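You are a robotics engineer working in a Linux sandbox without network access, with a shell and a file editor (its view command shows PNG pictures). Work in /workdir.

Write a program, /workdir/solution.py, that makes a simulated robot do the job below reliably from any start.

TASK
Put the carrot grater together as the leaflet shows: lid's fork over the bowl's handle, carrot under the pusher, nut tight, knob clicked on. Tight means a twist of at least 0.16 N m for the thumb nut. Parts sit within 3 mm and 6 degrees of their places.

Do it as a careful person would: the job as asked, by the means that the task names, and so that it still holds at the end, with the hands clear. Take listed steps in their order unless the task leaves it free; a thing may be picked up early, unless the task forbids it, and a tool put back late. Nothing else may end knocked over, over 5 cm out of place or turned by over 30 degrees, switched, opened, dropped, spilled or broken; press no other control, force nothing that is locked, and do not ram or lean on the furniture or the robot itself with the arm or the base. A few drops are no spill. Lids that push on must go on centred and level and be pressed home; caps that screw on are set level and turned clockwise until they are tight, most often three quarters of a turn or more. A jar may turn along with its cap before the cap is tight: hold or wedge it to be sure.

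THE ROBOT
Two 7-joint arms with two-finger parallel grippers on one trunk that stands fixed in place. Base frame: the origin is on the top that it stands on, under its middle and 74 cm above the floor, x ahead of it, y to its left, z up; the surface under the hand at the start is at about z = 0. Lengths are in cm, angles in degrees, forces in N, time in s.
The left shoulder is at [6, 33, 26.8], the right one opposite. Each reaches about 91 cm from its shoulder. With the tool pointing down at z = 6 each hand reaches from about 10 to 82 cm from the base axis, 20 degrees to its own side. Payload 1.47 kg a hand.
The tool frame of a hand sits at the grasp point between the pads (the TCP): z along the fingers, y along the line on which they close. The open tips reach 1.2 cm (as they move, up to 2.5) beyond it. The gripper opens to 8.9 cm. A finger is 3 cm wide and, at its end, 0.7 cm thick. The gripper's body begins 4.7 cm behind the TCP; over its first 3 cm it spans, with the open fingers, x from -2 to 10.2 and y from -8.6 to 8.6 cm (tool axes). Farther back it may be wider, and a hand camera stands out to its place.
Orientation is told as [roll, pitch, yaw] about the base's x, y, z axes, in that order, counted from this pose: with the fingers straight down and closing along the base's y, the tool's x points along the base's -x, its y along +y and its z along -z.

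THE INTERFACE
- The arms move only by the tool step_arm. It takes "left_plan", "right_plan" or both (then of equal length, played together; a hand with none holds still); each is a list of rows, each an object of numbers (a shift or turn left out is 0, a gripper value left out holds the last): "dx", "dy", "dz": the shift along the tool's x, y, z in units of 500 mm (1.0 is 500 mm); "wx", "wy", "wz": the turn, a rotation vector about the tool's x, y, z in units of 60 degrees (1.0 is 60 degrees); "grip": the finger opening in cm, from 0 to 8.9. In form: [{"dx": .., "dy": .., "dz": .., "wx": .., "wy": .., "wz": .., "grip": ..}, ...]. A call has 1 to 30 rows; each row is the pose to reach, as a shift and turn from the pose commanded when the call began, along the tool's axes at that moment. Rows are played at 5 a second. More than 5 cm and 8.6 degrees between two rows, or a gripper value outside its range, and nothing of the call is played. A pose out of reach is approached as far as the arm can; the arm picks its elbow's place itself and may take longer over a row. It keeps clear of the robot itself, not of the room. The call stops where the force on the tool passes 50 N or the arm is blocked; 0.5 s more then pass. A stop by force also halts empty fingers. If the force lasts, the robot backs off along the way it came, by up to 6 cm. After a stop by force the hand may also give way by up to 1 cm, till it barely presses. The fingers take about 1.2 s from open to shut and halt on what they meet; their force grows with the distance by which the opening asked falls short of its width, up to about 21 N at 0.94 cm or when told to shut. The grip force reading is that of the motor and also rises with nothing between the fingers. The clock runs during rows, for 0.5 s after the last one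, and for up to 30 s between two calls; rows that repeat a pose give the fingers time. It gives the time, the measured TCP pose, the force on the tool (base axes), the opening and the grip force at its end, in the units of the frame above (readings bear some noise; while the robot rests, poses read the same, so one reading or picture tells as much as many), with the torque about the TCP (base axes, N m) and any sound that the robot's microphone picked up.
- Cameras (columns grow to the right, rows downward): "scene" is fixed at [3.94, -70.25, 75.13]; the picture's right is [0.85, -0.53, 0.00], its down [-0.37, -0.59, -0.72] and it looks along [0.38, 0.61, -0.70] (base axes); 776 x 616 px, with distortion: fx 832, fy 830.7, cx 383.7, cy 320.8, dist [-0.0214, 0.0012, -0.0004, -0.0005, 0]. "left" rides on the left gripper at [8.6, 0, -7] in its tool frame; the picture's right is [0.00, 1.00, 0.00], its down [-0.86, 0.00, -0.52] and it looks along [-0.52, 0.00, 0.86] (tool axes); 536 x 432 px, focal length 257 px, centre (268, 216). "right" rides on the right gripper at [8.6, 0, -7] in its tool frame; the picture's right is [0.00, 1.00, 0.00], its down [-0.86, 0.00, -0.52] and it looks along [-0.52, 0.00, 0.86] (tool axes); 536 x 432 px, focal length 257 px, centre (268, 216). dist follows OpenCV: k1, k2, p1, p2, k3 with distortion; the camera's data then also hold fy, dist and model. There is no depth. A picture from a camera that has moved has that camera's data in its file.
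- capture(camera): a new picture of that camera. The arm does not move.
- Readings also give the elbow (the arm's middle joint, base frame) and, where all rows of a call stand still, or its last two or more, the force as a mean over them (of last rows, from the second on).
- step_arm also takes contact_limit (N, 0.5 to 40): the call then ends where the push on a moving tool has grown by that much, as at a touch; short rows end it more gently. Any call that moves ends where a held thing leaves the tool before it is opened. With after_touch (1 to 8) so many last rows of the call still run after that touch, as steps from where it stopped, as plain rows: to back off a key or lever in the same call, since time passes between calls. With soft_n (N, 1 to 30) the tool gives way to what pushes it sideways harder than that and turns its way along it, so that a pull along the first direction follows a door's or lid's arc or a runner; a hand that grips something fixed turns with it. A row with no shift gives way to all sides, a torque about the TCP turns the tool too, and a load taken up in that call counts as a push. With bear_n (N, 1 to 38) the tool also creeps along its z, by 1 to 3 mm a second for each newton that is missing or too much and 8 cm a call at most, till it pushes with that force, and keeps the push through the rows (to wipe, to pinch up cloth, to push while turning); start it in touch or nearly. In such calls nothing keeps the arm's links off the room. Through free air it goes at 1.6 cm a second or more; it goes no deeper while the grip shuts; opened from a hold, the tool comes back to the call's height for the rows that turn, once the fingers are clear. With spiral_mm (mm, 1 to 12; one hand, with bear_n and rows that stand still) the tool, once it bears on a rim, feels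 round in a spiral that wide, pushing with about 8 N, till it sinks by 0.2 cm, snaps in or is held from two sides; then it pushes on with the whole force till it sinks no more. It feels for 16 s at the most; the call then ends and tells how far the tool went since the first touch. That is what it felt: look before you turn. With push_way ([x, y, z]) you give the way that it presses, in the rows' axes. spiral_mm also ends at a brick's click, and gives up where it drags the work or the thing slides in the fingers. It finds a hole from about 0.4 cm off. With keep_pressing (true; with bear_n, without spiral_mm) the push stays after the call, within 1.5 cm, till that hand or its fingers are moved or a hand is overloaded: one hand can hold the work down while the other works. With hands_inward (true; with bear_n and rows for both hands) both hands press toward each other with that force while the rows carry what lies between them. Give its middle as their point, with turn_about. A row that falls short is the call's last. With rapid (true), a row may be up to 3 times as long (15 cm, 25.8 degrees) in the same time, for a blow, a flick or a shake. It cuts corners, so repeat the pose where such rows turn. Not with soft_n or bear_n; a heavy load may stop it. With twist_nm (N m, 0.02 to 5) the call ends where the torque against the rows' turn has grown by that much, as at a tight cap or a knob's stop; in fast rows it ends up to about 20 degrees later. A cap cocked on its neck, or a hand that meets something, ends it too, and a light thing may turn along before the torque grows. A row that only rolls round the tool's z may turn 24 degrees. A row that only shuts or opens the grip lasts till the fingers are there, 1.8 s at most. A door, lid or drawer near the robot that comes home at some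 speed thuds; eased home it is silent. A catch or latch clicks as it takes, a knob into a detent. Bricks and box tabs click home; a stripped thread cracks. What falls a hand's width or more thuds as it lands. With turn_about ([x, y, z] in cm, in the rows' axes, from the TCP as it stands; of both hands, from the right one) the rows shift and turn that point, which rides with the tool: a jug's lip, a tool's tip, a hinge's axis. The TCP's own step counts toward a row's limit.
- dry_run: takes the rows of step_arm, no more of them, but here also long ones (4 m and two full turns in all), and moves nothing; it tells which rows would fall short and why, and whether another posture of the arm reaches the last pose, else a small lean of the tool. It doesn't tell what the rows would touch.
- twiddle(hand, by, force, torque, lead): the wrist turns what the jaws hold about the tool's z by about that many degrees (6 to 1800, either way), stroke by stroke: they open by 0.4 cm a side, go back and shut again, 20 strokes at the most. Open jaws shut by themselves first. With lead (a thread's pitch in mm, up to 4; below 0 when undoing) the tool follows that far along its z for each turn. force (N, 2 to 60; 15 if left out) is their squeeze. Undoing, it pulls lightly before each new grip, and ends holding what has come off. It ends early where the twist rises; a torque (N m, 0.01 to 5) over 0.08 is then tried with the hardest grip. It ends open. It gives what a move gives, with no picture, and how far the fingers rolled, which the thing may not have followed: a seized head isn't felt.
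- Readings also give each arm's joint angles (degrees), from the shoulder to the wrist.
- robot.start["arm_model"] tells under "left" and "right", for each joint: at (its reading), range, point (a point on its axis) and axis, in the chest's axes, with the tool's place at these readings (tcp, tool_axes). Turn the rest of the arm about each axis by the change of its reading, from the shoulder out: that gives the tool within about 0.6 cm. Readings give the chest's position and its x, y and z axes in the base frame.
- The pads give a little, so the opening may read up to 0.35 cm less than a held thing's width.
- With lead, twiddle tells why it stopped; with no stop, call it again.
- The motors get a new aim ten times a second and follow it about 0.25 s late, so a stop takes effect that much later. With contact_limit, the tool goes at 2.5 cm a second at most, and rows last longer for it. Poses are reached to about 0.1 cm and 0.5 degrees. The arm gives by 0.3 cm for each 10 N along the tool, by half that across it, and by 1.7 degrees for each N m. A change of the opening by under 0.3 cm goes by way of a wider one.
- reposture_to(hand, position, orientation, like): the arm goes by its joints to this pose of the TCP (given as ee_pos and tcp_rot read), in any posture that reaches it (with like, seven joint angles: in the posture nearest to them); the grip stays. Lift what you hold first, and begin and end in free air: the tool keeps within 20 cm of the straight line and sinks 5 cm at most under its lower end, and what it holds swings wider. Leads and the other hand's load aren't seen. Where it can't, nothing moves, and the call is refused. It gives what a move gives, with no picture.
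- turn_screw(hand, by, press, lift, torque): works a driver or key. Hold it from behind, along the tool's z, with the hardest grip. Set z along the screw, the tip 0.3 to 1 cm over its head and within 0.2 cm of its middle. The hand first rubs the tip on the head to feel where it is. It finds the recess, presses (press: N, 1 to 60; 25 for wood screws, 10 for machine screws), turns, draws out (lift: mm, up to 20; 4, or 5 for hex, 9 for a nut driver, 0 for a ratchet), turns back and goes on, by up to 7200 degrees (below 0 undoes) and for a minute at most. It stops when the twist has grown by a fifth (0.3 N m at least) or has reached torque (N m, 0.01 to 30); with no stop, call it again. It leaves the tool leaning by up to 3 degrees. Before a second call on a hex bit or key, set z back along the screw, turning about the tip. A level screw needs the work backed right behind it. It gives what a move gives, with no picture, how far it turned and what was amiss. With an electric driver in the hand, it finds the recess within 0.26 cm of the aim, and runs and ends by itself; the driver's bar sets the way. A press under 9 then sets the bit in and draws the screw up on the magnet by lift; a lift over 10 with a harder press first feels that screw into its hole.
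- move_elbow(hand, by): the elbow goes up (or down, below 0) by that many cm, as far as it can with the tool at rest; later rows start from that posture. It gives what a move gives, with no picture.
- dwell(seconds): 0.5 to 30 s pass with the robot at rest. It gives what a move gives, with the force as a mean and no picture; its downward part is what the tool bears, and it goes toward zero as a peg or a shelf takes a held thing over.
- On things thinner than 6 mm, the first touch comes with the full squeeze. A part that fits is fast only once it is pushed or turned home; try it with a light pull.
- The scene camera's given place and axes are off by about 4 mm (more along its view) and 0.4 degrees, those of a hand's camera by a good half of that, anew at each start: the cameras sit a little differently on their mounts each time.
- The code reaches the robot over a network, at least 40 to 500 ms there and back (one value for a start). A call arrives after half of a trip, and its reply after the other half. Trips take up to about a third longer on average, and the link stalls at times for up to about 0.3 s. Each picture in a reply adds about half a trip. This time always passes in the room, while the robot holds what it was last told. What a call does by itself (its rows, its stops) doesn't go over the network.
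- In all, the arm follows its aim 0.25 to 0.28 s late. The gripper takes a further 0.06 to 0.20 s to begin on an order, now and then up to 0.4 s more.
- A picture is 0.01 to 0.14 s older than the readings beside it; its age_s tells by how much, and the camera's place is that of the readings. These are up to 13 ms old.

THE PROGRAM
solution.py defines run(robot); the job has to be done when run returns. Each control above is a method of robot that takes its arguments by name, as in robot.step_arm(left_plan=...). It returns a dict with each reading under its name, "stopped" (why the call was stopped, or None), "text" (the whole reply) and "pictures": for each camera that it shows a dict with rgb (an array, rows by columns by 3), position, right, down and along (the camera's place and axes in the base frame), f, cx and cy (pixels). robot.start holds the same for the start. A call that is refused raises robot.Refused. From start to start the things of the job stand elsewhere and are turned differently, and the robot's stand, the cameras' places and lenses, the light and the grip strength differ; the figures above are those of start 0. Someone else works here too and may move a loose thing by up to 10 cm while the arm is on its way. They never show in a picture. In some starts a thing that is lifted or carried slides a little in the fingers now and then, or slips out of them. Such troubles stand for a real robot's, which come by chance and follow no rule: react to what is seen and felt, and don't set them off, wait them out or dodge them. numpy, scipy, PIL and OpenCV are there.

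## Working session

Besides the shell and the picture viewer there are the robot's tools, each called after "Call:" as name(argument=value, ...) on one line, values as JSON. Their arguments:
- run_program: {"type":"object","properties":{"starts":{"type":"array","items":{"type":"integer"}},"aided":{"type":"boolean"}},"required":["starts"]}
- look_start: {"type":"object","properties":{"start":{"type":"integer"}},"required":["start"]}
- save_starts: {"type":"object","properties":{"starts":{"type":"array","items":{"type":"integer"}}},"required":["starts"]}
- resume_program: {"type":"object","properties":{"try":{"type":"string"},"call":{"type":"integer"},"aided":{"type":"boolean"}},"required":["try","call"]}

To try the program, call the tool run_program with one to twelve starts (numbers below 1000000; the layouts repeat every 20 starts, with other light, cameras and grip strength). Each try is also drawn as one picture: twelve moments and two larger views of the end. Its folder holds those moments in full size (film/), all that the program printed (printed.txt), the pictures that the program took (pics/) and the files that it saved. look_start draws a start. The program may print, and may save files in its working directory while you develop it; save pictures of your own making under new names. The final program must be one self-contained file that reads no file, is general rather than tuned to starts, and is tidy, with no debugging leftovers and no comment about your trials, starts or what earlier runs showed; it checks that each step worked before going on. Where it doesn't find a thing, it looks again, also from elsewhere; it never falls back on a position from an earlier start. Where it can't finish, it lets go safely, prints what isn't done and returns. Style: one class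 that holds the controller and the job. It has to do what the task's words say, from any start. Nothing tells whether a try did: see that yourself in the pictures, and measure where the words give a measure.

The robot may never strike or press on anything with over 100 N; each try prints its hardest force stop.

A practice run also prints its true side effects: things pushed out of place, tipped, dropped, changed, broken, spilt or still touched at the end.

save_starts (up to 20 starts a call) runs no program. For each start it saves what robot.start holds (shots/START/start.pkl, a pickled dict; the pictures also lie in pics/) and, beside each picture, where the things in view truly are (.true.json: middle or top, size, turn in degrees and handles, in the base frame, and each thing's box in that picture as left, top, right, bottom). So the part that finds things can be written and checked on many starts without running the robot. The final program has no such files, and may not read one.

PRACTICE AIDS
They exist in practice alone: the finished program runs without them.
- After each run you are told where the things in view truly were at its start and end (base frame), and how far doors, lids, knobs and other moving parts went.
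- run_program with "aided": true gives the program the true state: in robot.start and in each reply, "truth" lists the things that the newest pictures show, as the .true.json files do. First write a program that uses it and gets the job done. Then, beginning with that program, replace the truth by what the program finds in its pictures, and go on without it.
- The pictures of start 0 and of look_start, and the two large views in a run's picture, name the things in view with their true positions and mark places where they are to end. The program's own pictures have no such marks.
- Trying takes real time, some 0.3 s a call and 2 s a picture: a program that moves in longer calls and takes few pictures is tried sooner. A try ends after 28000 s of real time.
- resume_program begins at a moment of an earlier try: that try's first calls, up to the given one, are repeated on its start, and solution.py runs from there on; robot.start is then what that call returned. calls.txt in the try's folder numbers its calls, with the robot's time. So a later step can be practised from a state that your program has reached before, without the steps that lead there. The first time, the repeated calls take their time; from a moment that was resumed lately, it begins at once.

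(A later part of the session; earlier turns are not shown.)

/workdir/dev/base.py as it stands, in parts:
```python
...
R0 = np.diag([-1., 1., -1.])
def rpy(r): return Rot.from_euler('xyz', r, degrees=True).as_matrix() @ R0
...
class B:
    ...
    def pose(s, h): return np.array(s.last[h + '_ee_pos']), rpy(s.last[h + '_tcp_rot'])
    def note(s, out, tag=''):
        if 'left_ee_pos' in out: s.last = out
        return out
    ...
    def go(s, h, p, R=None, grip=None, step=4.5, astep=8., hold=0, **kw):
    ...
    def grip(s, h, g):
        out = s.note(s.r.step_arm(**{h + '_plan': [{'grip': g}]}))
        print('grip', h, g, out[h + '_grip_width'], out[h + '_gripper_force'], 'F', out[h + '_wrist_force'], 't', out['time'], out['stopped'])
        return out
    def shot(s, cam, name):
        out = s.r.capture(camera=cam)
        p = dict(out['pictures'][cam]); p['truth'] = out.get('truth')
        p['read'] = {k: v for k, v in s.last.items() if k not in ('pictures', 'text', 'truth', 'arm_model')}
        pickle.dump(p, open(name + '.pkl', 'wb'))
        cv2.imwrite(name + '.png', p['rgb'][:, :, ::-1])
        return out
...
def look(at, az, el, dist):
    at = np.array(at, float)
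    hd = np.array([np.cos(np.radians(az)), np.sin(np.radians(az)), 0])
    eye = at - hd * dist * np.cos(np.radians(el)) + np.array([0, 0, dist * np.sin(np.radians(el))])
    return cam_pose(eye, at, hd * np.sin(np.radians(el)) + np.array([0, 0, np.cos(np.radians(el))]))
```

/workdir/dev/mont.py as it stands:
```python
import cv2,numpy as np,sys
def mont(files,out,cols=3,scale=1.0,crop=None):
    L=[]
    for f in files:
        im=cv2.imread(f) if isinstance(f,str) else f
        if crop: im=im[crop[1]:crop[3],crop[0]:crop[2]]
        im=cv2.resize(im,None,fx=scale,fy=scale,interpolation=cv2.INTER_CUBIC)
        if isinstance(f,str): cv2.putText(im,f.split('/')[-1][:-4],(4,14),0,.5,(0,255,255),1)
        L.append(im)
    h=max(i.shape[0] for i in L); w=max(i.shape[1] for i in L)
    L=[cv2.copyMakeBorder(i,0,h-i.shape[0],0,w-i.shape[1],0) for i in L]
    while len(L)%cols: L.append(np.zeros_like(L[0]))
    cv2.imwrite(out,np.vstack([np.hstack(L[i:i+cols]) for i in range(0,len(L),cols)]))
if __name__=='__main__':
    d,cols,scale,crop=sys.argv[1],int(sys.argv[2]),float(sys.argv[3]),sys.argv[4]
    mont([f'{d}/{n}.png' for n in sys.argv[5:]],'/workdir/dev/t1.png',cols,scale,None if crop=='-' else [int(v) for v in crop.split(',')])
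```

View /workdir/dev/t1.png

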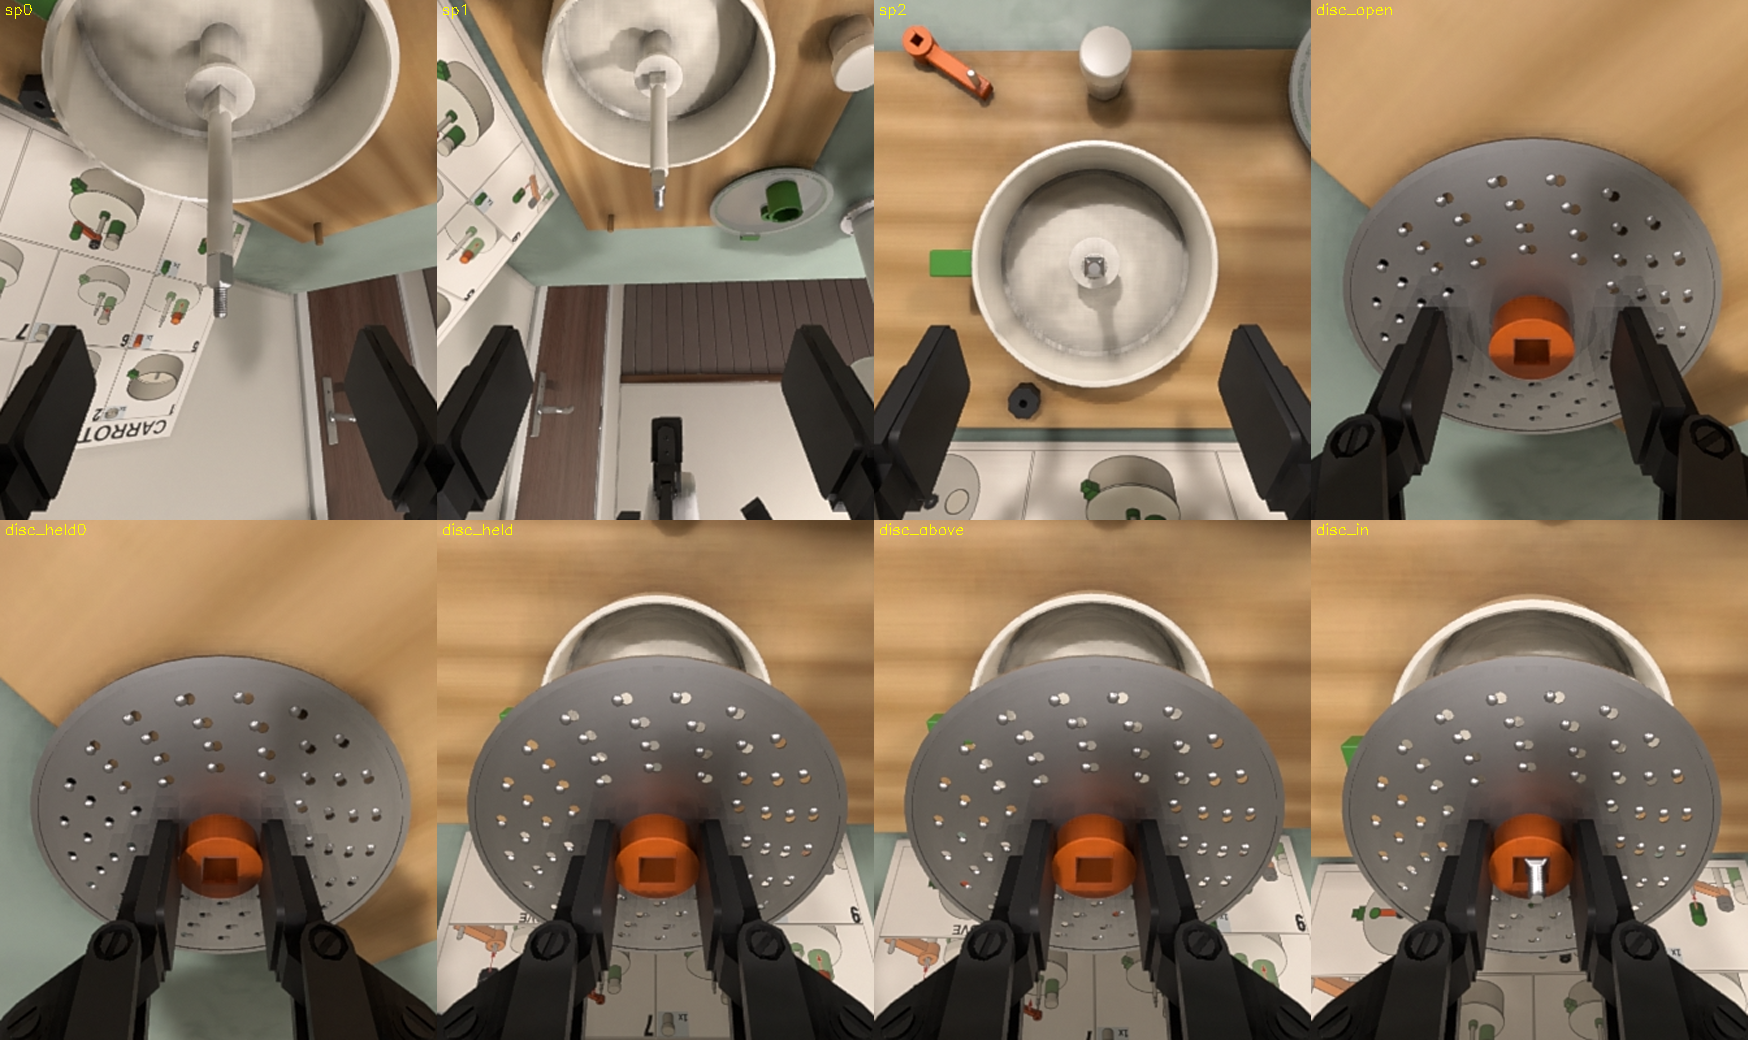

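```bash
cd /workdir; cat dev/base.py > solution.py; cat >> solution.py <<'E'
def run(robot):
    b = B(robot); b.verbose = False
    h = 'right'
    def err(tag):
        q, Q = b.pose(h); c, C = b.cmd[h]
        print(tag.ljust(14), np.round(q - c, 2), np.round(Rot.from_matrix(Q @ C.T).as_rotvec(degrees=True), 1), b.last['time'], b.last[h + '_joint angles'])
    P = np.array([39.2, 3, 24.])
    b.go(h, P, rpy([0, 0, 0])); err('arrive')
    for k in range(3): b.note(robot.dwell(seconds=.5)); err(' dwell')
    for k in range(2): b.go(h, P); err(' zero row')
    for step in (4.5, 1, .3):
        b.go(h, P - [0, 0, 6], step=step); err(f'down {step}')
        b.note(robot.dwell(seconds=1)); err(' dwell')
        b.go(h, P, step=step); err(f'up {step}')
        b.note(robot.dwell(seconds=1)); err(' dwell')
    for ax in range(3):
        for k in range(4):
            b.go(h, b.cmd[h][0] + np.eye(3)[ax] * .05); err(f'+.05 ax{ax}')
        for k in range(4):
            b.go(h, b.cmd[h][0] - np.eye(3)[ax] * .05); err(f'-.05 ax{ax}')
    for k in range(6):
        b.go(h, b.cmd[h][0] - [0, 0, .5], step=.25); err('down .5')
    for k in range(3):
        b.go(h, b.cmd[h][0] - [0, 0, 1], step=.25, contact_limit=5); err('down 1 cl')
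E
```

```text
(no output)
```

Call:
run_program(starts=[0])

```text
start 0: the program ran to its end; ended at 59 s after 51 calls; force stops 0; side effects: none; picture: runs/007_start0/film.png
truly, at the start (base frame, cm): drive spindle middle [52.2, 33.5, 8.7], turned 103.0 degrees; grating disc middle [41.7, -26.9, 1.8], turned -39.0 degrees; grater lid middle [25.4, 27.6, 3.7], turned 84.0 degrees; carrot piece middle [17.2, -26.6, 1.3], turned 88.0 degrees; food pusher middle [24.1, 3.8, 3.2], turned -155.0 degrees; crank arm middle [22.9, -9.0, 2.3], turned 55.0 degrees; thumb nut middle [50.5, -2.7, 1.7], turned 158.0 degrees; crank knob middle [25.2, -30.8, 1.5], turned 59.0 degrees; grater bowl middle [39.2, 1.6, 4.3], turned -90.0 degrees; grater board middle [37.2, 3.0, 1.9], turned -90.0 degrees; leaflet middle [64.2, 3.0, 13.3], turned -90.0 degrees
truly, at the end (base frame, cm): drive spindle middle [52.2, 33.5, 8.7], turned 103.0 degrees; grating disc middle [41.7, -26.9, 1.8], turned -39.0 degrees; grater lid middle [25.4, 27.6, 3.7], turned 84.0 degrees; carrot piece middle [17.2, -26.6, 1.3], turned 88.0 degrees; food pusher middle [24.1, 3.8, 3.2], turned -155.0 degrees; crank arm middle [22.9, -9.0, 2.3], turned 55.0 degrees; thumb nut middle [50.5, -2.7, 1.7], turned 158.0 degrees; crank knob middle [25.2, -30.8, 1.5], turned 59.0 degrees; grater bowl middle [39.2, 1.6, 4.3], turned -90.0 degrees; grater board middle [37.2, 3.0, 1.9], turned -90.0 degrees; leaflet middle [64.2, 3.0, 13.3], turned -90.0 degrees
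    [ 0.08 -0.01  0.  ] [0. 0. 0.] 36.4 [37.5, 3.5, 10.0, 110.9, -0.7, 65.7, -132.3]
+.05 ax1       [ 0.    0.   -0.01] [0. 0. 0.] 37.1 [37.6, 3.5, 10.0, 110.9, -0.7, 65.7, -132.2]
+.05 ax1       [0.03 0.03 0.  ] [0.  0.  0.1] 37.9 [37.6, 3.7, 10.1, 110.7, -0.7, 65.7, -132.1]
+.05 ax1       [ 0.03 -0.03 -0.01] [0. 0. 0.] 38.7 [37.6, 3.6, 10.1, 110.7, -0.7, 65.7, -132.1]
+.05 ax1       [-0.06 -0.02  0.1 ] [0.  0.  0.1] 39.5 [37.6, 3.6, 10.1, 110.7, -0.7, 65.8, -132.0]
-.05 ax1       [-0.08  0.02 -0.03] [0. 0. 0.] 40.3 [37.6, 3.6, 10.1, 110.8, -0.7, 65.7, -132.0]
-.05 ax1       [-0.12 -0.01 -0.03] [0. 0. 0.] 41.1 [37.6, 3.4, 10.1, 111.0, -0.7, 65.6, -132.1]
-.05 ax1       [-0.12  0.04 -0.03] [0. 0. 0.] 41.9 [37.6, 3.4, 10.1, 111.0, -0.7, 65.6, -132.1]
-.05 ax1       [-0.03  0.04  0.08] [0. 0. 0.] 42.7 [37.5, 3.4, 10.1, 110.9, -0.7, 65.8, -132.2]
+.05 ax2       [-0.11  0.08  0.03] [0.  0.  0.1] 43.5 [37.6, 3.4, 10.1, 110.9, -0.7, 65.8, -132.1]
+.05 ax2       [-0.03  0.04  0.07] [0. 0. 0.] 44.2 [37.5, 3.4, 10.1, 110.7, -0.6, 65.9, -132.2]
+.05 ax2       [-0.05  0.04  0.01] [0. 0. 0.] 45.0 [37.5, 3.4, 10.1, 110.7, -0.6, 65.9, -132.2]
+.05 ax2       [-0.11  0.1   0.07] [0.  0.  0.1] 45.8 [37.6, 3.3, 10.2, 110.7, -0.6, 66.1, -132.1]
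-.05 ax2       [-0.03  0.02 -0.  ] [0. 0. 0.] 46.6 [37.5, 3.4, 10.1, 110.7, -0.6, 65.9, -132.2]
-.05 ax2       [-0.04  0.04  0.07] [0. 0. 0.] 47.4 [37.5, 3.4, 10.1, 110.7, -0.6, 65.9, -132.2]
-.05 ax2       [-0.1  -0.06  0.01] [0. 0. 0.] 48.2 [37.5, 3.2, 10.1, 111.1, -0.6, 65.7, -132.2]
-.05 ax2       [-0.1  -0.05 -0.03] [0. 0. 0.] 48.9 [37.5, 3.3, 10.1, 111.2, -0.6, 65.6, -132.2]
down .5        [-0.08 -0.03 -0.03] [0. 0. 0.] 49.9 [37.5, 3.5, 10.1, 111.7, -0.7, 64.8, -132.2]
down .5        [-0.09 -0.01 -0.02] [0. 0. 0.] 50.9 [37.5, 3.8, 10.2, 112.3, -0.7, 64.1, -132.1]
down .5        [ 0.02 -0.11  0.01] [0. 0. 0.] 51.9 [37.4, 4.0, 10.1, 112.8, -0.8, 63.3, -132.2]
down .5        [-0.07 -0.04 -0.01] [0.  0.  0.1] 52.9 [37.4, 4.2, 10.2, 113.4, -0.8, 62.4, -132.1]
down .5        [-0.03 -0.05  0.04] [0.  0.  0.1] 53.9 [37.4, 4.5, 10.2, 113.8, -0.9, 61.8, -132.1]
down .5        [-0.08  0.02 -0.06] [0.  0.  0.1] 54.9 [37.4, 4.8, 10.3, 114.5, -1.0, 60.8, -131.9]
down 1 cl      [ 0.02 -0.05 -0.07] [0. 0. 0.] 56.3 [37.3, 5.5, 10.3, 115.4, -1.1, 59.3, -131.9]
down 1 cl      [0.04 0.06 0.02] [0.  0.  0.1] 57.6 [37.3, 6.2, 10.3, 116.1, -1.3, 57.9, -131.7]
down 1 cl      [0.01 0.02 0.03] [0. 0. 0.] 59.0 [37.3, 6.8, 10.4, 117.1, -1.5, 56.3, -131.6]
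```

```bash
cd /workdir; cat runs/007_start0/printed.txt | cut -c1-130
```

```text
arrive         [-0.03 -0.12  0.07] [-0.1 -0.   0.1] 1.2 [39.6, 3.3, 7.8, 111.0, -0.5, 65.9, -132.4]
 dwell         [-0.03 -0.17  0.09] [0.  0.  0.1] 2.3 [39.6, 3.1, 7.8, 111.2, -0.5, 65.7, -132.5]
 dwell         [-0.02 -0.17  0.08] [0.  0.  0.1] 3.3 [39.6, 3.1, 7.8, 111.2, -0.5, 65.7, -132.5]
 dwell         [-0.03 -0.17  0.08] [0.  0.  0.1] 4.4 [39.6, 3.1, 7.8, 111.2, -0.5, 65.7, -132.5]
 zero row      [-0.02 -0.17  0.08] [0.  0.  0.1] 5.2 [39.6, 3.1, 7.8, 111.2, -0.5, 65.7, -132.5]
 zero row      [-0.02 -0.17  0.08] [0.  0.  0.1] 6.0 [39.6, 3.1, 7.8, 111.2, -0.5, 65.7, -132.5]
down 4.5       [-0.18 -0.27  0.04] [0.  0.  0.1] 7.0 [39.3, 6.1, 8.2, 117.9, -1.0, 56.1, -132.0]
 dwell         [-0.19 -0.28  0.02] [0. 0. 0.] 8.5 [39.3, 6.1, 8.2, 118.0, -1.0, 56.0, -132.0]
up 4.5         [ 0.03 -0.3  -0.17] [0. 0. 0.] 9.5 [38.7, 3.1, 8.5, 111.6, -0.5, 65.4, -132.6]
 dwell         [ 0.06 -0.27 -0.15] [0. 0. 0.] 11.1 [38.8, 3.2, 8.5, 111.5, -0.5, 65.4, -132.6]
down 1         [-0.09 -0.1  -0.12] [0. 0. 0.] 12.9 [38.7, 6.6, 8.9, 117.5, -1.2, 56.0, -131.8]
 dwell         [-0.09 -0.1  -0.08] [0. 0. 0.] 14.4 [38.7, 6.5, 8.9, 117.5, -1.2, 56.0, -131.8]
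up 1           [-0.17  0.01  0.11] [0. 0. 0.] 16.2 [38.3, 3.1, 9.4, 111.2, -0.6, 65.7, -132.1]
 dwell         [-0.18  0.04  0.09] [0. 0. 0.] 17.8 [38.3, 3.2, 9.4, 111.1, -0.6, 65.7, -132.1]
down 0.3       [ 0.02 -0.09  0.03] [0. 0. 0.] 22.4 [37.9, 6.7, 9.6, 117.2, -1.3, 56.3, -131.8]
 dwell         [ 0.03 -0.08  0.07] [0. 0. 0.] 23.9 [37.9, 6.6, 9.6, 117.2, -1.3, 56.3, -131.8]
up 0.3         [-0.08 -0.03  0.11] [0.  0.  0.1] 28.5 [37.6, 3.2, 10.0, 111.0, -0.6, 65.8, -132.2]
 dwell         [-0.07 -0.04  0.12] [0. 0. 0.] 30.1 [37.6, 3.2, 10.0, 111.0, -0.6, 65.8, -132.2]
+.05 ax0       [-0.11 -0.04  0.12] [0. 0. 0.] 30.9 [37.6, 3.2, 10.0, 111.0, -0.6, 65.8, -132.2]
+.05 ax0       [-0.03 -0.01  0.11] [0. 0. 0.] 31.6 [37.5, 3.5, 10.0, 110.7, -0.7, 65.9, -132.3]
+.05 ax0       [ 0.01 -0.1   0.01] [0. 0. 0.] 32.4 [37.4, 3.5, 9.9, 110.8, -0.7, 65.7, -132.4]
+.05 ax0       [-0.05 -0.09  0.02] [0. 0. 0.] 33.2 [37.4, 3.5, 9.9, 110.8, -0.7, 65.7, -132.4]
-.05 ax0       [ 0.   -0.09  0.02] [0. 0. 0.] 34.0 [37.4, 3.5, 9.9, 110.8, -0.7, 65.7, -132.4]
-.05 ax0       [-0.03  0.    0.  ] [0.  0.  0.1] 34.8 [37.5, 3.5, 10.0, 110.9, -0.7, 65.7, -132.3]
-.05 ax0       [ 0.04 -0.01  0.01] [0. 0. 0.] 35.6 [37.5, 3.5, 10.0, 110.9, -0.7, 65.7, -132.3]
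-.05 ax0       [ 0.08 -0.01  0.  ] [0. 0. 0.] 36.4 [37.5, 3.5, 10.0, 110.9, -0.7, 65.7, -132.3]
+.05 ax1       [ 0.    0.   -0.01] [0. 0. 0.] 37.1 [37.6, 3.5, 10.0, 110.9, -0.7, 65.7, -132.2]
+.05 ax1       [0.03 0.03 0.  ] [0.  0.  0.1] 37.9 [37.6, 3.7, 10.1, 110.7, -0.7, 65.7, -132.1]
+.05 ax1       [ 0.03 -0.03 -0.01] [0. 0. 0.] 38.7 [37.6, 3.6, 10.1, 110.7, -0.7, 65.7, -132.1]
+.05 ax1       [-0.06 -0.02  0.1 ] [0.  0.  0.1] 39.5 [37.6, 3.6, 10.1, 110.7, -0.7, 65.8, -132.0]
-.05 ax1       [-0.08  0.02 -0.03] [0. 0. 0.] 40.3 [37.6, 3.6, 10.1, 110.8, -0.7, 65.7, -132.0]
-.05 ax1       [-0.12 -0.01 -0.03] [0. 0. 0.] 41.1 [37.6, 3.4, 10.1, 111.0, -0.7, 65.6, -132.1]
-.05 ax1       [-0.12  0.04 -0.03] [0. 0. 0.] 41.9 [37.6, 3.4, 10.1, 111.0, -0.7, 65.6, -132.1]
-.05 ax1       [-0.03  0.04  0.08] [0. 0. 0.] 42.7 [37.5, 3.4, 10.1, 110.9, -0.7, 65.8, -132.2]
+.05 ax2       [-0.11  0.08  0.03] [0.  0.  0.1] 43.5 [37.6, 3.4, 10.1, 110.9, -0.7, 65.8, -132.1]
+.05 ax2       [-0.03  0.04  0.07] [0. 0. 0.] 44.2 [37.5, 3.4, 10.1, 110.7, -0.6, 65.9, -132.2]
+.05 ax2       [-0.05  0.04  0.01] [0. 0. 0.] 45.0 [37.5, 3.4, 10.1, 110.7, -0.6, 65.9, -132.2]
+.05 ax2       [-0.11  0.1   0.07] [0.  0.  0.1] 45.8 [37.6, 3.3, 10.2, 110.7, -0.6, 66.1, -132.1]
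-.05 ax2       [-0.03  0.02 -0.  ] [0. 0. 0.] 46.6 [37.5, 3.4, 10.1, 110.7, -0.6, 65.9, -132.2]
-.05 ax2       [-0.04  0.04  0.07] [0. 0. 0.] 47.4 [37.5, 3.4, 10.1, 110.7, -0.6, 65.9, -132.2]
-.05 ax2       [-0.1  -0.06  0.01] [0. 0. 0.] 48.2 [37.5, 3.2, 10.1, 111.1, -0.6, 65.7, -132.2]
-.05 ax2       [-0.1  -0.05 -0.03] [0. 0. 0.] 48.9 [37.5, 3.3, 10.1, 111.2, -0.6, 65.6, -132.2]
down .5        [-0.08 -0.03 -0.03] [0. 0. 0.] 49.9 [37.5, 3.5, 10.1, 111.7, -0.7, 64.8, -132.2]
down .5        [-0.09 -0.01 -0.02] [0. 0. 0.] 50.9 [37.5, 3.8, 10.2, 112.3, -0.7, 64.1, -132.1]
down .5        [ 0.02 -0.11  0.01] [0. 0. 0.] 51.9 [37.4, 4.0, 10.1, 112.8, -0.8, 63.3, -132.2]
down .5        [-0.07 -0.04 -0.01] [0.  0.  0.1] 52.9 [37.4, 4.2, 10.2, 113.4, -0.8, 62.4, -132.1]
down .5        [-0.03 -0.05  0.04] [0.  0.  0.1] 53.9 [37.4, 4.5, 10.2, 113.8, -0.9, 61.8, -132.1]
down .5        [-0.08  0.02 -0.06] [0.  0.  0.1] 54.9 [37.4, 4.8, 10.3, 114.5, -1.0, 60.8, -131.9]
down 1 cl      [ 0.02 -0.05 -0.07] [0. 0. 0.] 56.3 [37.3, 5.5, 10.3, 115.4, -1.1, 59.3, -131.9]
down 1 cl      [0.04 0.06 0.02] [0.  0.  0.1] 57.6 [37.3, 6.2, 10.3, 116.1, -1.3, 57.9, -131.7]
down 1 cl      [0.01 0.02 0.03] [0. 0. 0.] 59.0 [37.3, 6.8, 10.4, 117.1, -1.5, 56.3, -131.6]
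```

```bash
cd /workdir; tail -4 runs/006_start0/calls.txt; cat >> dev/base.py <<'E'
def brief(out, h):
    extra = [l for l in out['text'].split('\n') if not l.startswith(('time', 'left_', 'right_', 'chest')) and 'joints allow' not in l]
    return f"{out[h + '_ee_pos']} {out[h + '_tcp_rot']} F {out[h + '_wrist_force']} T {out[h + '_torque']} g {out[h + '_grip_width']} t {out['time']} {extra}"
class C(B):
    def tr(s, name, cam='scene'):
        out = s.r.capture(camera=cam)
        r = [t for t in out['truth'] if any(n in t['name'] for n in name.split(','))]
        print('   TRUE', [(t['name'], t['centre'], t['yaw'], t['tilt'], t['foot_top_z']) for t in r]); return r[0] if r else None
    def call(s, h, rows, **kw):
        out = s.note(s.r.step_arm(**{h + '_plan': rows}, **kw)); s.cmd[h] = s.pose(h)
        print('call', kw, brief(out, h)); return out
    def spiral(s, h, n=6, mm=4):
        return s.call(h, [{}] * 3, bear_n=n, spiral_mm=mm, push_way=[float(v) for v in s.cmd[h][1].T @ [0, 0, -1]])
    def down(s, h, d, step=.5, lim=6, **kw):
        v, s.verbose = s.verbose, False
        out = s.go(h, s.cmd[h][0] - [0, 0, d], step=step, contact_limit=lim, **kw); s.verbose = v
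        print('down', d, brief(out, h)[:200]); return out
    def up(s, h, d):
        v, s.verbose = s.verbose, False
        s.go(h, s.cmd[h][0] + [0, 0, d], step=2); s.verbose = v
    def repo(s, h, p, R, like=None):
        o = Rot.from_matrix(R @ R0).as_euler('xyz', degrees=True)
        kw = {'like': like} if like else {}
        out = s.note(s.r.reposture_to(hand=h, position=[float(v) for v in p], orientation=[float(v) for v in o], **kw)); s.cmd[h] = (np.array(p, float), R)
        print('repo', brief(out, h), out[h + '_joint angles'])
E
cat dev/base.py > solution.py; cat >> solution.py <<'E'
def run(robot):
    b = C(robot); b.verbose = False
    h = 'right'
    b.spiral(h); b.tr('disc,spindle', h); b.shot(h, 'd1')
    b.down(h, 6); b.tr('disc,spindle', h); b.shot(h, 'd2')
    b.grip(h, 5); b.tr('disc,spindle', h)
    b.up(h, 12); b.shot(h, 'd3'); b.tr('disc,spindle', h)
    b.repo(h, [35, -25, 25], rpy([0, 0, 0]), [36, -8, 4, 115, 0, 73, -139])
    h = 'left'
    # lid, by its chute
    t = b.tr('lid', 'left')
    R = rpy([0, 0, 84 - 180])
    u = np.array([np.cos(np.radians(84)), np.sin(np.radians(84)), 0])
    c = np.array([25.4, 27.6, 0]) - .7 * u
    ch = c - 4.6 * u
    b.repo(h, ch + [0, 0, 20], R)
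    b.go(h, ch + [0, 0, 12], R, grip=6.5, step=2, hold=2); b.shot(h, 'l0')
    b.go(h, ch + [0, 0, 6.5], R, step=1, hold=2); b.shot(h, 'l1')
    b.grip(h, 0); b.shot(h, 'l2'); b.tr('lid', h)
    b.up(h, 20); b.shot(h, 'l3'); b.tr('lid', h)
    R = rpy([0, 0, 90])
    b.repo(h, [39.2, 3 + 4.6, 28], R)
    b.shot(h, 'l4'); b.tr('lid', h)
    p, Rr = look([39.2, 3, 20], 90, 10, 22)
    b.repo('right', p, Rr); b.shot('right', 'l5')
E
```

```text
70 94.3 s capture
71 96.8 s step_arm
72 96.9 s capture
73 97.0 s capture
```

Call:
resume_program(try="006_start0", call=71, aided=true)

```text
start 0: the program ran to its end; ended at 141 s after 29 calls; force stops 0; side effects: none; picture: runs/008_start0/film.png
truly, at the start (base frame, cm): drive spindle middle [52.2, 33.5, 8.7], turned 103.0 degrees; grating disc middle [41.7, -26.9, 1.8], turned -39.0 degrees; grater lid middle [25.4, 27.6, 3.7], turned 84.0 degrees; carrot piece middle [17.2, -26.6, 1.3], turned 88.0 degrees; food pusher middle [24.1, 3.8, 3.2], turned -155.0 degrees; crank arm middle [22.9, -9.0, 2.3], turned 55.0 degrees; thumb nut middle [50.5, -2.7, 1.7], turned 158.0 degrees; crank knob middle [25.2, -30.8, 1.5], turned 59.0 degrees; grater bowl middle [39.2, 1.6, 4.3], turned -90.0 degrees; grater board middle [37.2, 3.0, 1.9], turned -90.0 degrees; leaflet middle [64.2, 3.0, 13.3], turned -90.0 degrees
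truly, at the end (base frame, cm): drive spindle middle [39.2, 2.9, 9.5], turned -3.0 degrees; grating disc middle [39.2, 2.9, 6.6], turned -1.0 degrees; grater lid middle [25.4, 27.3, 3.7], turned 85.0 degrees; carrot piece middle [17.2, -26.6, 1.3], turned 88.0 degrees; food pusher middle [24.1, 3.8, 3.2], turned -155.0 degrees; crank arm middle [22.9, -9.0, 2.3], turned 55.0 degrees; thumb nut middle [50.5, -2.7, 1.7], turned 158.0 degrees; crank knob middle [25.2, -30.8, 1.5], turned 59.0 degrees; grater bowl middle [39.2, 1.6, 4.3], turned -90.0 degrees; grater board middle [37.2, 3.0, 1.9], turned -90.0 degrees; leaflet middle [64.2, 3.0, 13.3], turned -90.0 degrees
call {'bear_n': 6, 'spiral_mm': 4, 'push_way': [-0.001745328365898309, -0.005235955856592641, 0.9999847691815925]} [39.17, 2.98, 12.54] [0.7, 0.0, -2.7] F [-0.5, -1.6, 6.7] T [-0.05, 0.09, 0.0] g 2.99 t 114.3 ['the right tool went since the first touch: [-0.04, -0.18, -0.01]']
   TRUE [('drive spindle', [39.2, 3.0, 9.5], -3.0, 0, [1.8, 17.2]), ('grating disc', [39.3, 3.0, 10.1], -10.0, 1, [9.3, 11.0])]
down 6 [39.17, 2.95, 12.55] [0.7, 0.0, -2.7] F [-0.3, 0.1, 0.6] T [-0.01, 0.03, -0.02] g 2.99 t 115.6 ["stopped in row 2 (right hand): the force on the tool changed by as much as was asked; the commanded pos
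   TRUE [('drive spindle', [39.2, 2.9, 9.5], -3.0, 0, [1.8, 17.2]), ('grating disc', [39.3, 3.0, 10.2], -10.0, 0, [9.3, 11.0])]
grip right 5 5.01 0.1 F [0.2, 0.4, 0.6] t 117.0 None
   TRUE [('drive spindle', [39.2, 3.0, 9.5], -3.0, 0, [1.8, 17.2]), ('grating disc', [39.2, 2.9, 6.6], -1.0, 0, [5.8, 7.3])]
   TRUE [('drive spindle', [39.2, 2.9, 9.5], -3.0, 0, [1.8, 17.2]), ('grating disc', [39.2, 2.9, 6.6], -1.0, 0, [5.8, 7.3])]
repo [35.01, -25.01, 25.01] [0.1, -0.2, 0.0] F [-0.2, -0.5, -0.2] T [0.01, 0.03, 0.01] g 5.01 t 122.3 [] [43.3, -38.2, -22.8, 144.0, -14.5, 72.3, -150.5]
   TRUE [('grater lid', [25.4, 27.6, 3.7], 84.0, 0, [1.0, 6.4])]
repo [24.8, 22.32, 20.03] [0.1, 0.0, -95.9] F [0.7, -0.3, 0.0] T [-0.01, 0.04, -0.02] g 8.9 t 124.4 [] [-14.7, -67.3, 34.9, 160.7, 32.1, 83.3, 80.4]
grip left 0 3.74 20.7 F [-0.9, 0.1, 1.3] t 130.5 None
   TRUE [('grater lid', [25.4, 27.6, 3.7], 84.0, 0, [1.0, 6.4])]
   TRUE [('grater lid', [25.4, 27.3, 3.7], 85.0, 0, [1.0, 6.4])]
repo [39.2, 7.55, 28.0] [0.1, -0.1, 90.0] F [0.1, 0.1, 0.0] T [-0.02, 0.06, 0.02] g 0.0 t 136.0 [] [113.9, -30.9, -62.8, 118.9, -27.8, 78.1, -28.9]
   TRUE [('grater lid', [25.4, 27.3, 3.7], 85.0, 0, [1.0, 6.4])]
repo [39.19, -7.75, 25.69] [0.4, -48.8, 89.7] F [-1.0, 0.2, -0.4] T [-0.02, 0.0, -0.01] g 5.01 t 141.3 [] [3.2, -21.5, 12.6, 143.9, 62.8, 61.0, 70.6]
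```

```bash
cd /workdir; tail -32 runs/008_start0/calls.txt | tr '\n' ';'; python3 dev/mont.py runs/008_start0 4 1.1 68,20,468,420 d1 d3 l0 l1 l2 l3 l4 l5
```

```text
69 92.5 s step_arm;70 92.6 s capture;71 97.1 s step_arm;72 114.3 s step_arm;73 114.3 s capture;74 114.5 s capture;75 115.6 s step_arm;76 115.7 s capture;77 115.8 s capture;78 117.0 s step_arm;79 117.1 s capture;80 119.1 s step_arm;81 119.2 s capture;82 119.3 s capture;83 122.3 s reposture_to;84 122.3 s capture;85 124.4 s reposture_to;86 126.2 s step_arm;87 126.2 s capture;88 129.0 s step_arm;89 129.0 s capture;90 130.5 s step_arm;91 130.6 s capture;92 130.7 s capture;93 132.6 s step_arm;94 132.7 s capture;95 132.8 s capture;96 136.0 s reposture_to;97 136.1 s capture;98 136.2 s capture;99 141.3 s reposture_to;100 141.4 s capture;
```

View /workdir/dev/t1.png

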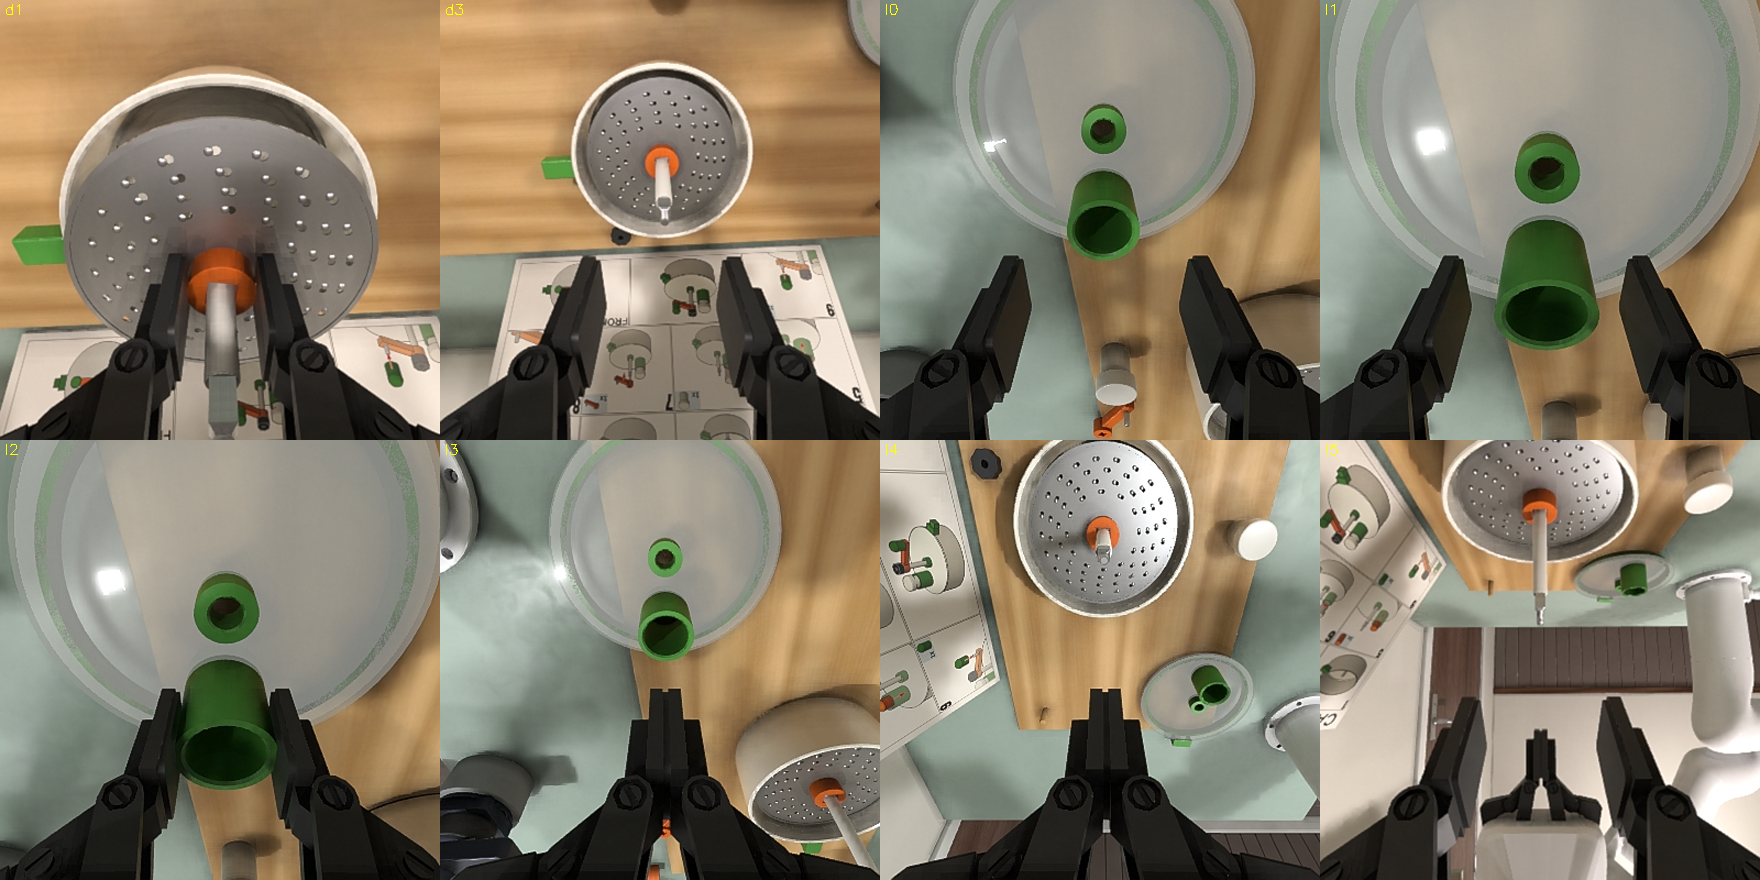

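```bash
cd /workdir; cat dev/base.py > solution.py; cat >> solution.py <<'E'
def run(robot):
    b = C(robot); b.verbose = True
    h = 'left'
    for k in range(5):
        b.go(h, b.cmd[h][0] + [0, 0, 1], step=.5); b.tr('lid', h)
    b.go(h, b.cmd[h][0] + [0, 0, 15], step=2); b.tr('lid', h)
    b.shot(h, 'l3')
E
```

```text
(no output)
```

Call:
resume_program(try="008_start0", call=90, aided=true)

```text
start 0: the program ran to its end; ended at 138 s after 13 calls; force stops 0; side effects: gr lid is still touched; picture: runs/009_start0/film.png
truly, at the start (base frame, cm): drive spindle middle [52.2, 33.5, 8.7], turned 103.0 degrees; grating disc middle [41.7, -26.9, 1.8], turned -39.0 degrees; grater lid middle [25.4, 27.6, 3.7], turned 84.0 degrees; carrot piece middle [17.2, -26.6, 1.3], turned 88.0 degrees; food pusher middle [24.1, 3.8, 3.2], turned -155.0 degrees; crank arm middle [22.9, -9.0, 2.3], turned 55.0 degrees; thumb nut middle [50.5, -2.7, 1.7], turned 158.0 degrees; crank knob middle [25.2, -30.8, 1.5], turned 59.0 degrees; grater bowl middle [39.2, 1.6, 4.3], turned -90.0 degrees; grater board middle [37.2, 3.0, 1.9], turned -90.0 degrees; leaflet middle [64.2, 3.0, 13.3], turned -90.0 degrees
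truly, at the end (base frame, cm): drive spindle middle [39.3, 2.9, 9.5], turned 0.0 degrees; grating disc middle [39.3, 2.9, 6.6], turned 4.0 degrees; grater lid middle [25.6, 27.7, 23.2], turned 84.0 degrees; carrot piece middle [17.2, -26.6, 1.3], turned 88.0 degrees; crank arm middle [22.9, -9.1, 2.3], turned 55.0 degrees; thumb nut middle [50.6, -2.7, 1.7], turned 158.0 degrees; crank knob middle [25.2, -30.8, 1.5], turned 59.0 degrees; grater bowl middle [39.3, 1.5, 4.3], turned -90.0 degrees; grater board middle [37.3, 3.0, 1.9], turned -90.0 degrees; leaflet middle [64.2, 3.0, 13.3], turned -90.0 degrees
go left [24.77 22.41  7.57] err [ 0.11 -0.07 -0.1 ] [-0.1  0.1 -0. ] F [0.5, -1.2, -1.4] T [-0.04, 0.02, 0.02] g 3.72 None t 131.4 
   TRUE [('grater lid', [25.5, 27.5, 4.6], 84.0, 0, [1.9, 7.3])]
go left [24.77 22.41  8.57] err [ 0.14  0.05 -0.01] [-0.1  0.1 -0. ] F [0.4, 0.2, -1.0] T [-0.02, -0.03, 0.01] g 3.72 None t 132.5 
   TRUE [('grater lid', [25.5, 27.6, 5.7], 84.0, 0, [3.0, 8.4])]
go left [24.77 22.41  9.57] err [ 0.15  0.   -0.13] [-0.1  0.   0. ] F [0.0, -0.2, -1.7] T [-0.07, 0.03, 0.01] g 3.72 None t 133.6 
   TRUE [('grater lid', [25.5, 27.5, 6.5], 84.0, 0, [3.8, 9.3])]
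go left [24.77 22.41 10.57] err [ 0.14 -0.02 -0.08] [-0.1  0.   0. ] F [0.7, 0.6, -1.2] T [-0.07, -0.01, 0.01] g 3.72 None t 134.7 
   TRUE [('grater lid', [25.5, 27.5, 7.6], 84.0, 0, [4.9, 10.3])]
go left [24.77 22.41 11.57] err [ 0.19 -0.02 -0.02] [-0.1  0.   0. ] F [-1.0, -0.1, -1.3] T [-0.06, 0.02, 0.0] g 3.72 None t 135.8 
   TRUE [('grater lid', [25.6, 27.5, 8.7], 84.0, 0, [6.0, 11.4])]
go left [24.77 22.41 26.57] err [ 0.21  0.21 -0.14] [-0.1  0.1 -0. ] F [0.2, -0.9, -0.9] T [-0.06, 0.02, -0.02] g 3.72 None t 138.1 
   TRUE [('grater lid', [25.6, 27.7, 23.2], 84.0, 3, [20.0, 26.5])]
```

```bash
cd /workdir; cat dev/base.py > solution.py; cat >> solution.py <<'E'
def run(robot):
    b = C(robot); b.verbose = True
    h = 'left'
    b.go(h, b.cmd[h][0] + [0, 0, 2], step=.5); b.tr('lid', h)
    b.note(robot.dwell(seconds=10)); b.tr('lid', h)
    b.go(h, b.cmd[h][0] + [0, 0, 15], step=1); b.tr('lid', h)
    b.go(h, b.cmd[h][0] + [10, 0, 0], step=2); b.tr('lid', h)
    b.note(robot.dwell(seconds=5)); b.tr('lid', h)
    b.go(h, [40, 20, 34], rpy([0, 0, -60]), step=2); b.tr('lid', h)
    p, Rr = look([40, 20, 29], 70, -10, 22)
    b.repo('right', p, Rr); b.shot('right', 'l5'); b.tr('lid', 'right')
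    b.go(h, [40, 20, 34], rpy([0, 0, 30]), step=2, hold=3); b.shot('right', 'l6'); b.tr('lid', 'right')
    b.go(h, [40, 22, 34], rpy([0, 0, 70]), step=2, hold=3); b.shot('right', 'l7'); b.tr('lid', 'right')
    b.go(h, [40, 22, 40], rpy([0, 0, 70]), step=2, hold=3); b.shot('right', 'l8'); b.tr('lid', 'right')
E
```

```text
(no output)
```

Call:
resume_program(try="008_start0", call=90, aided=true)

```text
start 0: the program ran to its end; ended at 165 s after 24 calls; force stops 0; side effects: gr lid is still touched; picture: runs/010_start0/film.png
truly, at the start (base frame, cm): drive spindle middle [52.2, 33.5, 8.7], turned 103.0 degrees; grating disc middle [41.7, -26.9, 1.8], turned -39.0 degrees; grater lid middle [25.4, 27.6, 3.7], turned 84.0 degrees; carrot piece middle [17.2, -26.6, 1.3], turned 88.0 degrees; food pusher middle [24.1, 3.8, 3.2], turned -155.0 degrees; crank arm middle [22.9, -9.0, 2.3], turned 55.0 degrees; thumb nut middle [50.5, -2.7, 1.7], turned 158.0 degrees; crank knob middle [25.2, -30.8, 1.5], turned 59.0 degrees; grater bowl middle [39.2, 1.6, 4.3], turned -90.0 degrees; grater board middle [37.2, 3.0, 1.9], turned -90.0 degrees; leaflet middle [64.2, 3.0, 13.3], turned -90.0 degrees
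truly, at the end (base frame, cm): drive spindle middle [39.3, 2.9, 9.5], turned 0.0 degrees; grating disc middle [39.3, 2.9, 6.6], turned 4.0 degrees; grater lid middle [36.3, 17.3, 30.7], turned -140.0 degrees; carrot piece middle [17.2, -26.6, 1.3], turned 88.0 degrees; food pusher middle [24.1, 3.8, 3.2], turned -155.0 degrees; crank arm middle [22.9, -9.1, 2.3], turned 55.0 degrees; thumb nut middle [50.6, -2.7, 1.7], turned 158.0 degrees; crank knob middle [25.2, -30.8, 1.5], turned 59.0 degrees; grater bowl middle [39.3, 1.5, 4.3], turned -90.0 degrees; grater board middle [37.3, 3.0, 1.9], turned -90.0 degrees; leaflet middle [64.2, 3.0, 13.3], turned -90.0 degrees
go left [24.77 22.41  8.57] err [ 0.   0.  -0.1] [-0.1  0.1 -0. ] F [0.4, -1.0, -1.6] T [-0.05, 0.02, 0.02] g 3.72 None t 131.8 
   TRUE [('grater lid', [25.3, 27.5, 5.6], 84.0, 0, [2.9, 8.3])]
   TRUE [('grater lid', [25.3, 27.5, 5.6], 84.0, 0, [2.9, 8.3])]
go left [24.77 22.41 23.57] err [ 0.25 -0.07  0.09] [-0.1  0.1 -0. ] F [-0.7, 1.3, -1.0] T [-0.05, 0.05, 0.03] g 3.72 None t 146.1 
   TRUE [('grater lid', [25.6, 27.5, 20.8], 84.0, 0, [18.1, 23.5])]
go left [34.77 22.41 23.57] err [ 0.1   0.05 -0.19] [-0.1  0.   0. ] F [0.8, 0.8, -1.1] T [0.02, 0.02, 0.0] g 3.72 None t 147.8 
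   TRUE [('grater lid', [35.5, 27.6, 20.5], 84.0, 0, [17.8, 23.2])]
   TRUE [('grater lid', [35.4, 27.6, 20.5], 84.0, 0, [17.7, 23.2])]
go left [40. 20. 34.] err [ 0.21 -0.15 -0.26] [-0.2  0.3  0.3] F [-0.2, 0.2, -1.4] T [-0.08, 0.01, -0.02] g 3.72 None t 155.4 
   TRUE [('grater lid', [37.6, 24.3, 30.9], 120.0, 0, [28.1, 33.7])]
repo [35.86, 8.72, 30.68] [0.0, -68.9, 70.1] F [-0.3, -0.1, -0.4] T [-0.03, 0.01, 0.02] g 4.96 t 158.3 [] [129.6, -73.9, -77.2, 141.9, -121.6, 27.1, -123.3]
   TRUE [('grater lid', [37.6, 24.3, 30.9], 120.0, 0, [28.1, 33.7])]
go left [40. 20. 34.] err [ 0.15  0.05 -0.25] [0.5 0.2 0. ] F [-0.8, 2.5, -2.1] T [0.21, -0.08, -0.18] g 3.72 None t 162.2 
   TRUE [('grater lid', [35.6, 17.6, 30.8], -151.0, 2, [27.7, 33.8])]
go left [40. 22. 34.] err [ 0.27 -1.42 -0.17] [  0.4   0.4 -28.8] F [0.0, 3.3, -1.7] T [0.22, -0.06, -0.17] g 3.72 None t 163.6 
   TRUE [('grater lid', [36.3, 17.3, 30.7], -140.0, 3, [27.5, 34.0])]
go left [40. 22. 40.] err [ 0.27 -1.42 -6.17] [  0.4   0.4 -28.8] F [-0.4, 3.6, -1.7] T [0.18, -0.05, -0.17] g 3.72 None t 164.6 
   TRUE [('grater lid', [36.3, 17.3, 30.7], -140.0, 3, [27.5, 34.0])]
```

```bash
cd /workdir; python3 dev/mont.py runs/010_start0 2 2 68,40,468,340 l5 l6 l7 l8
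```

```text
(no output)
```

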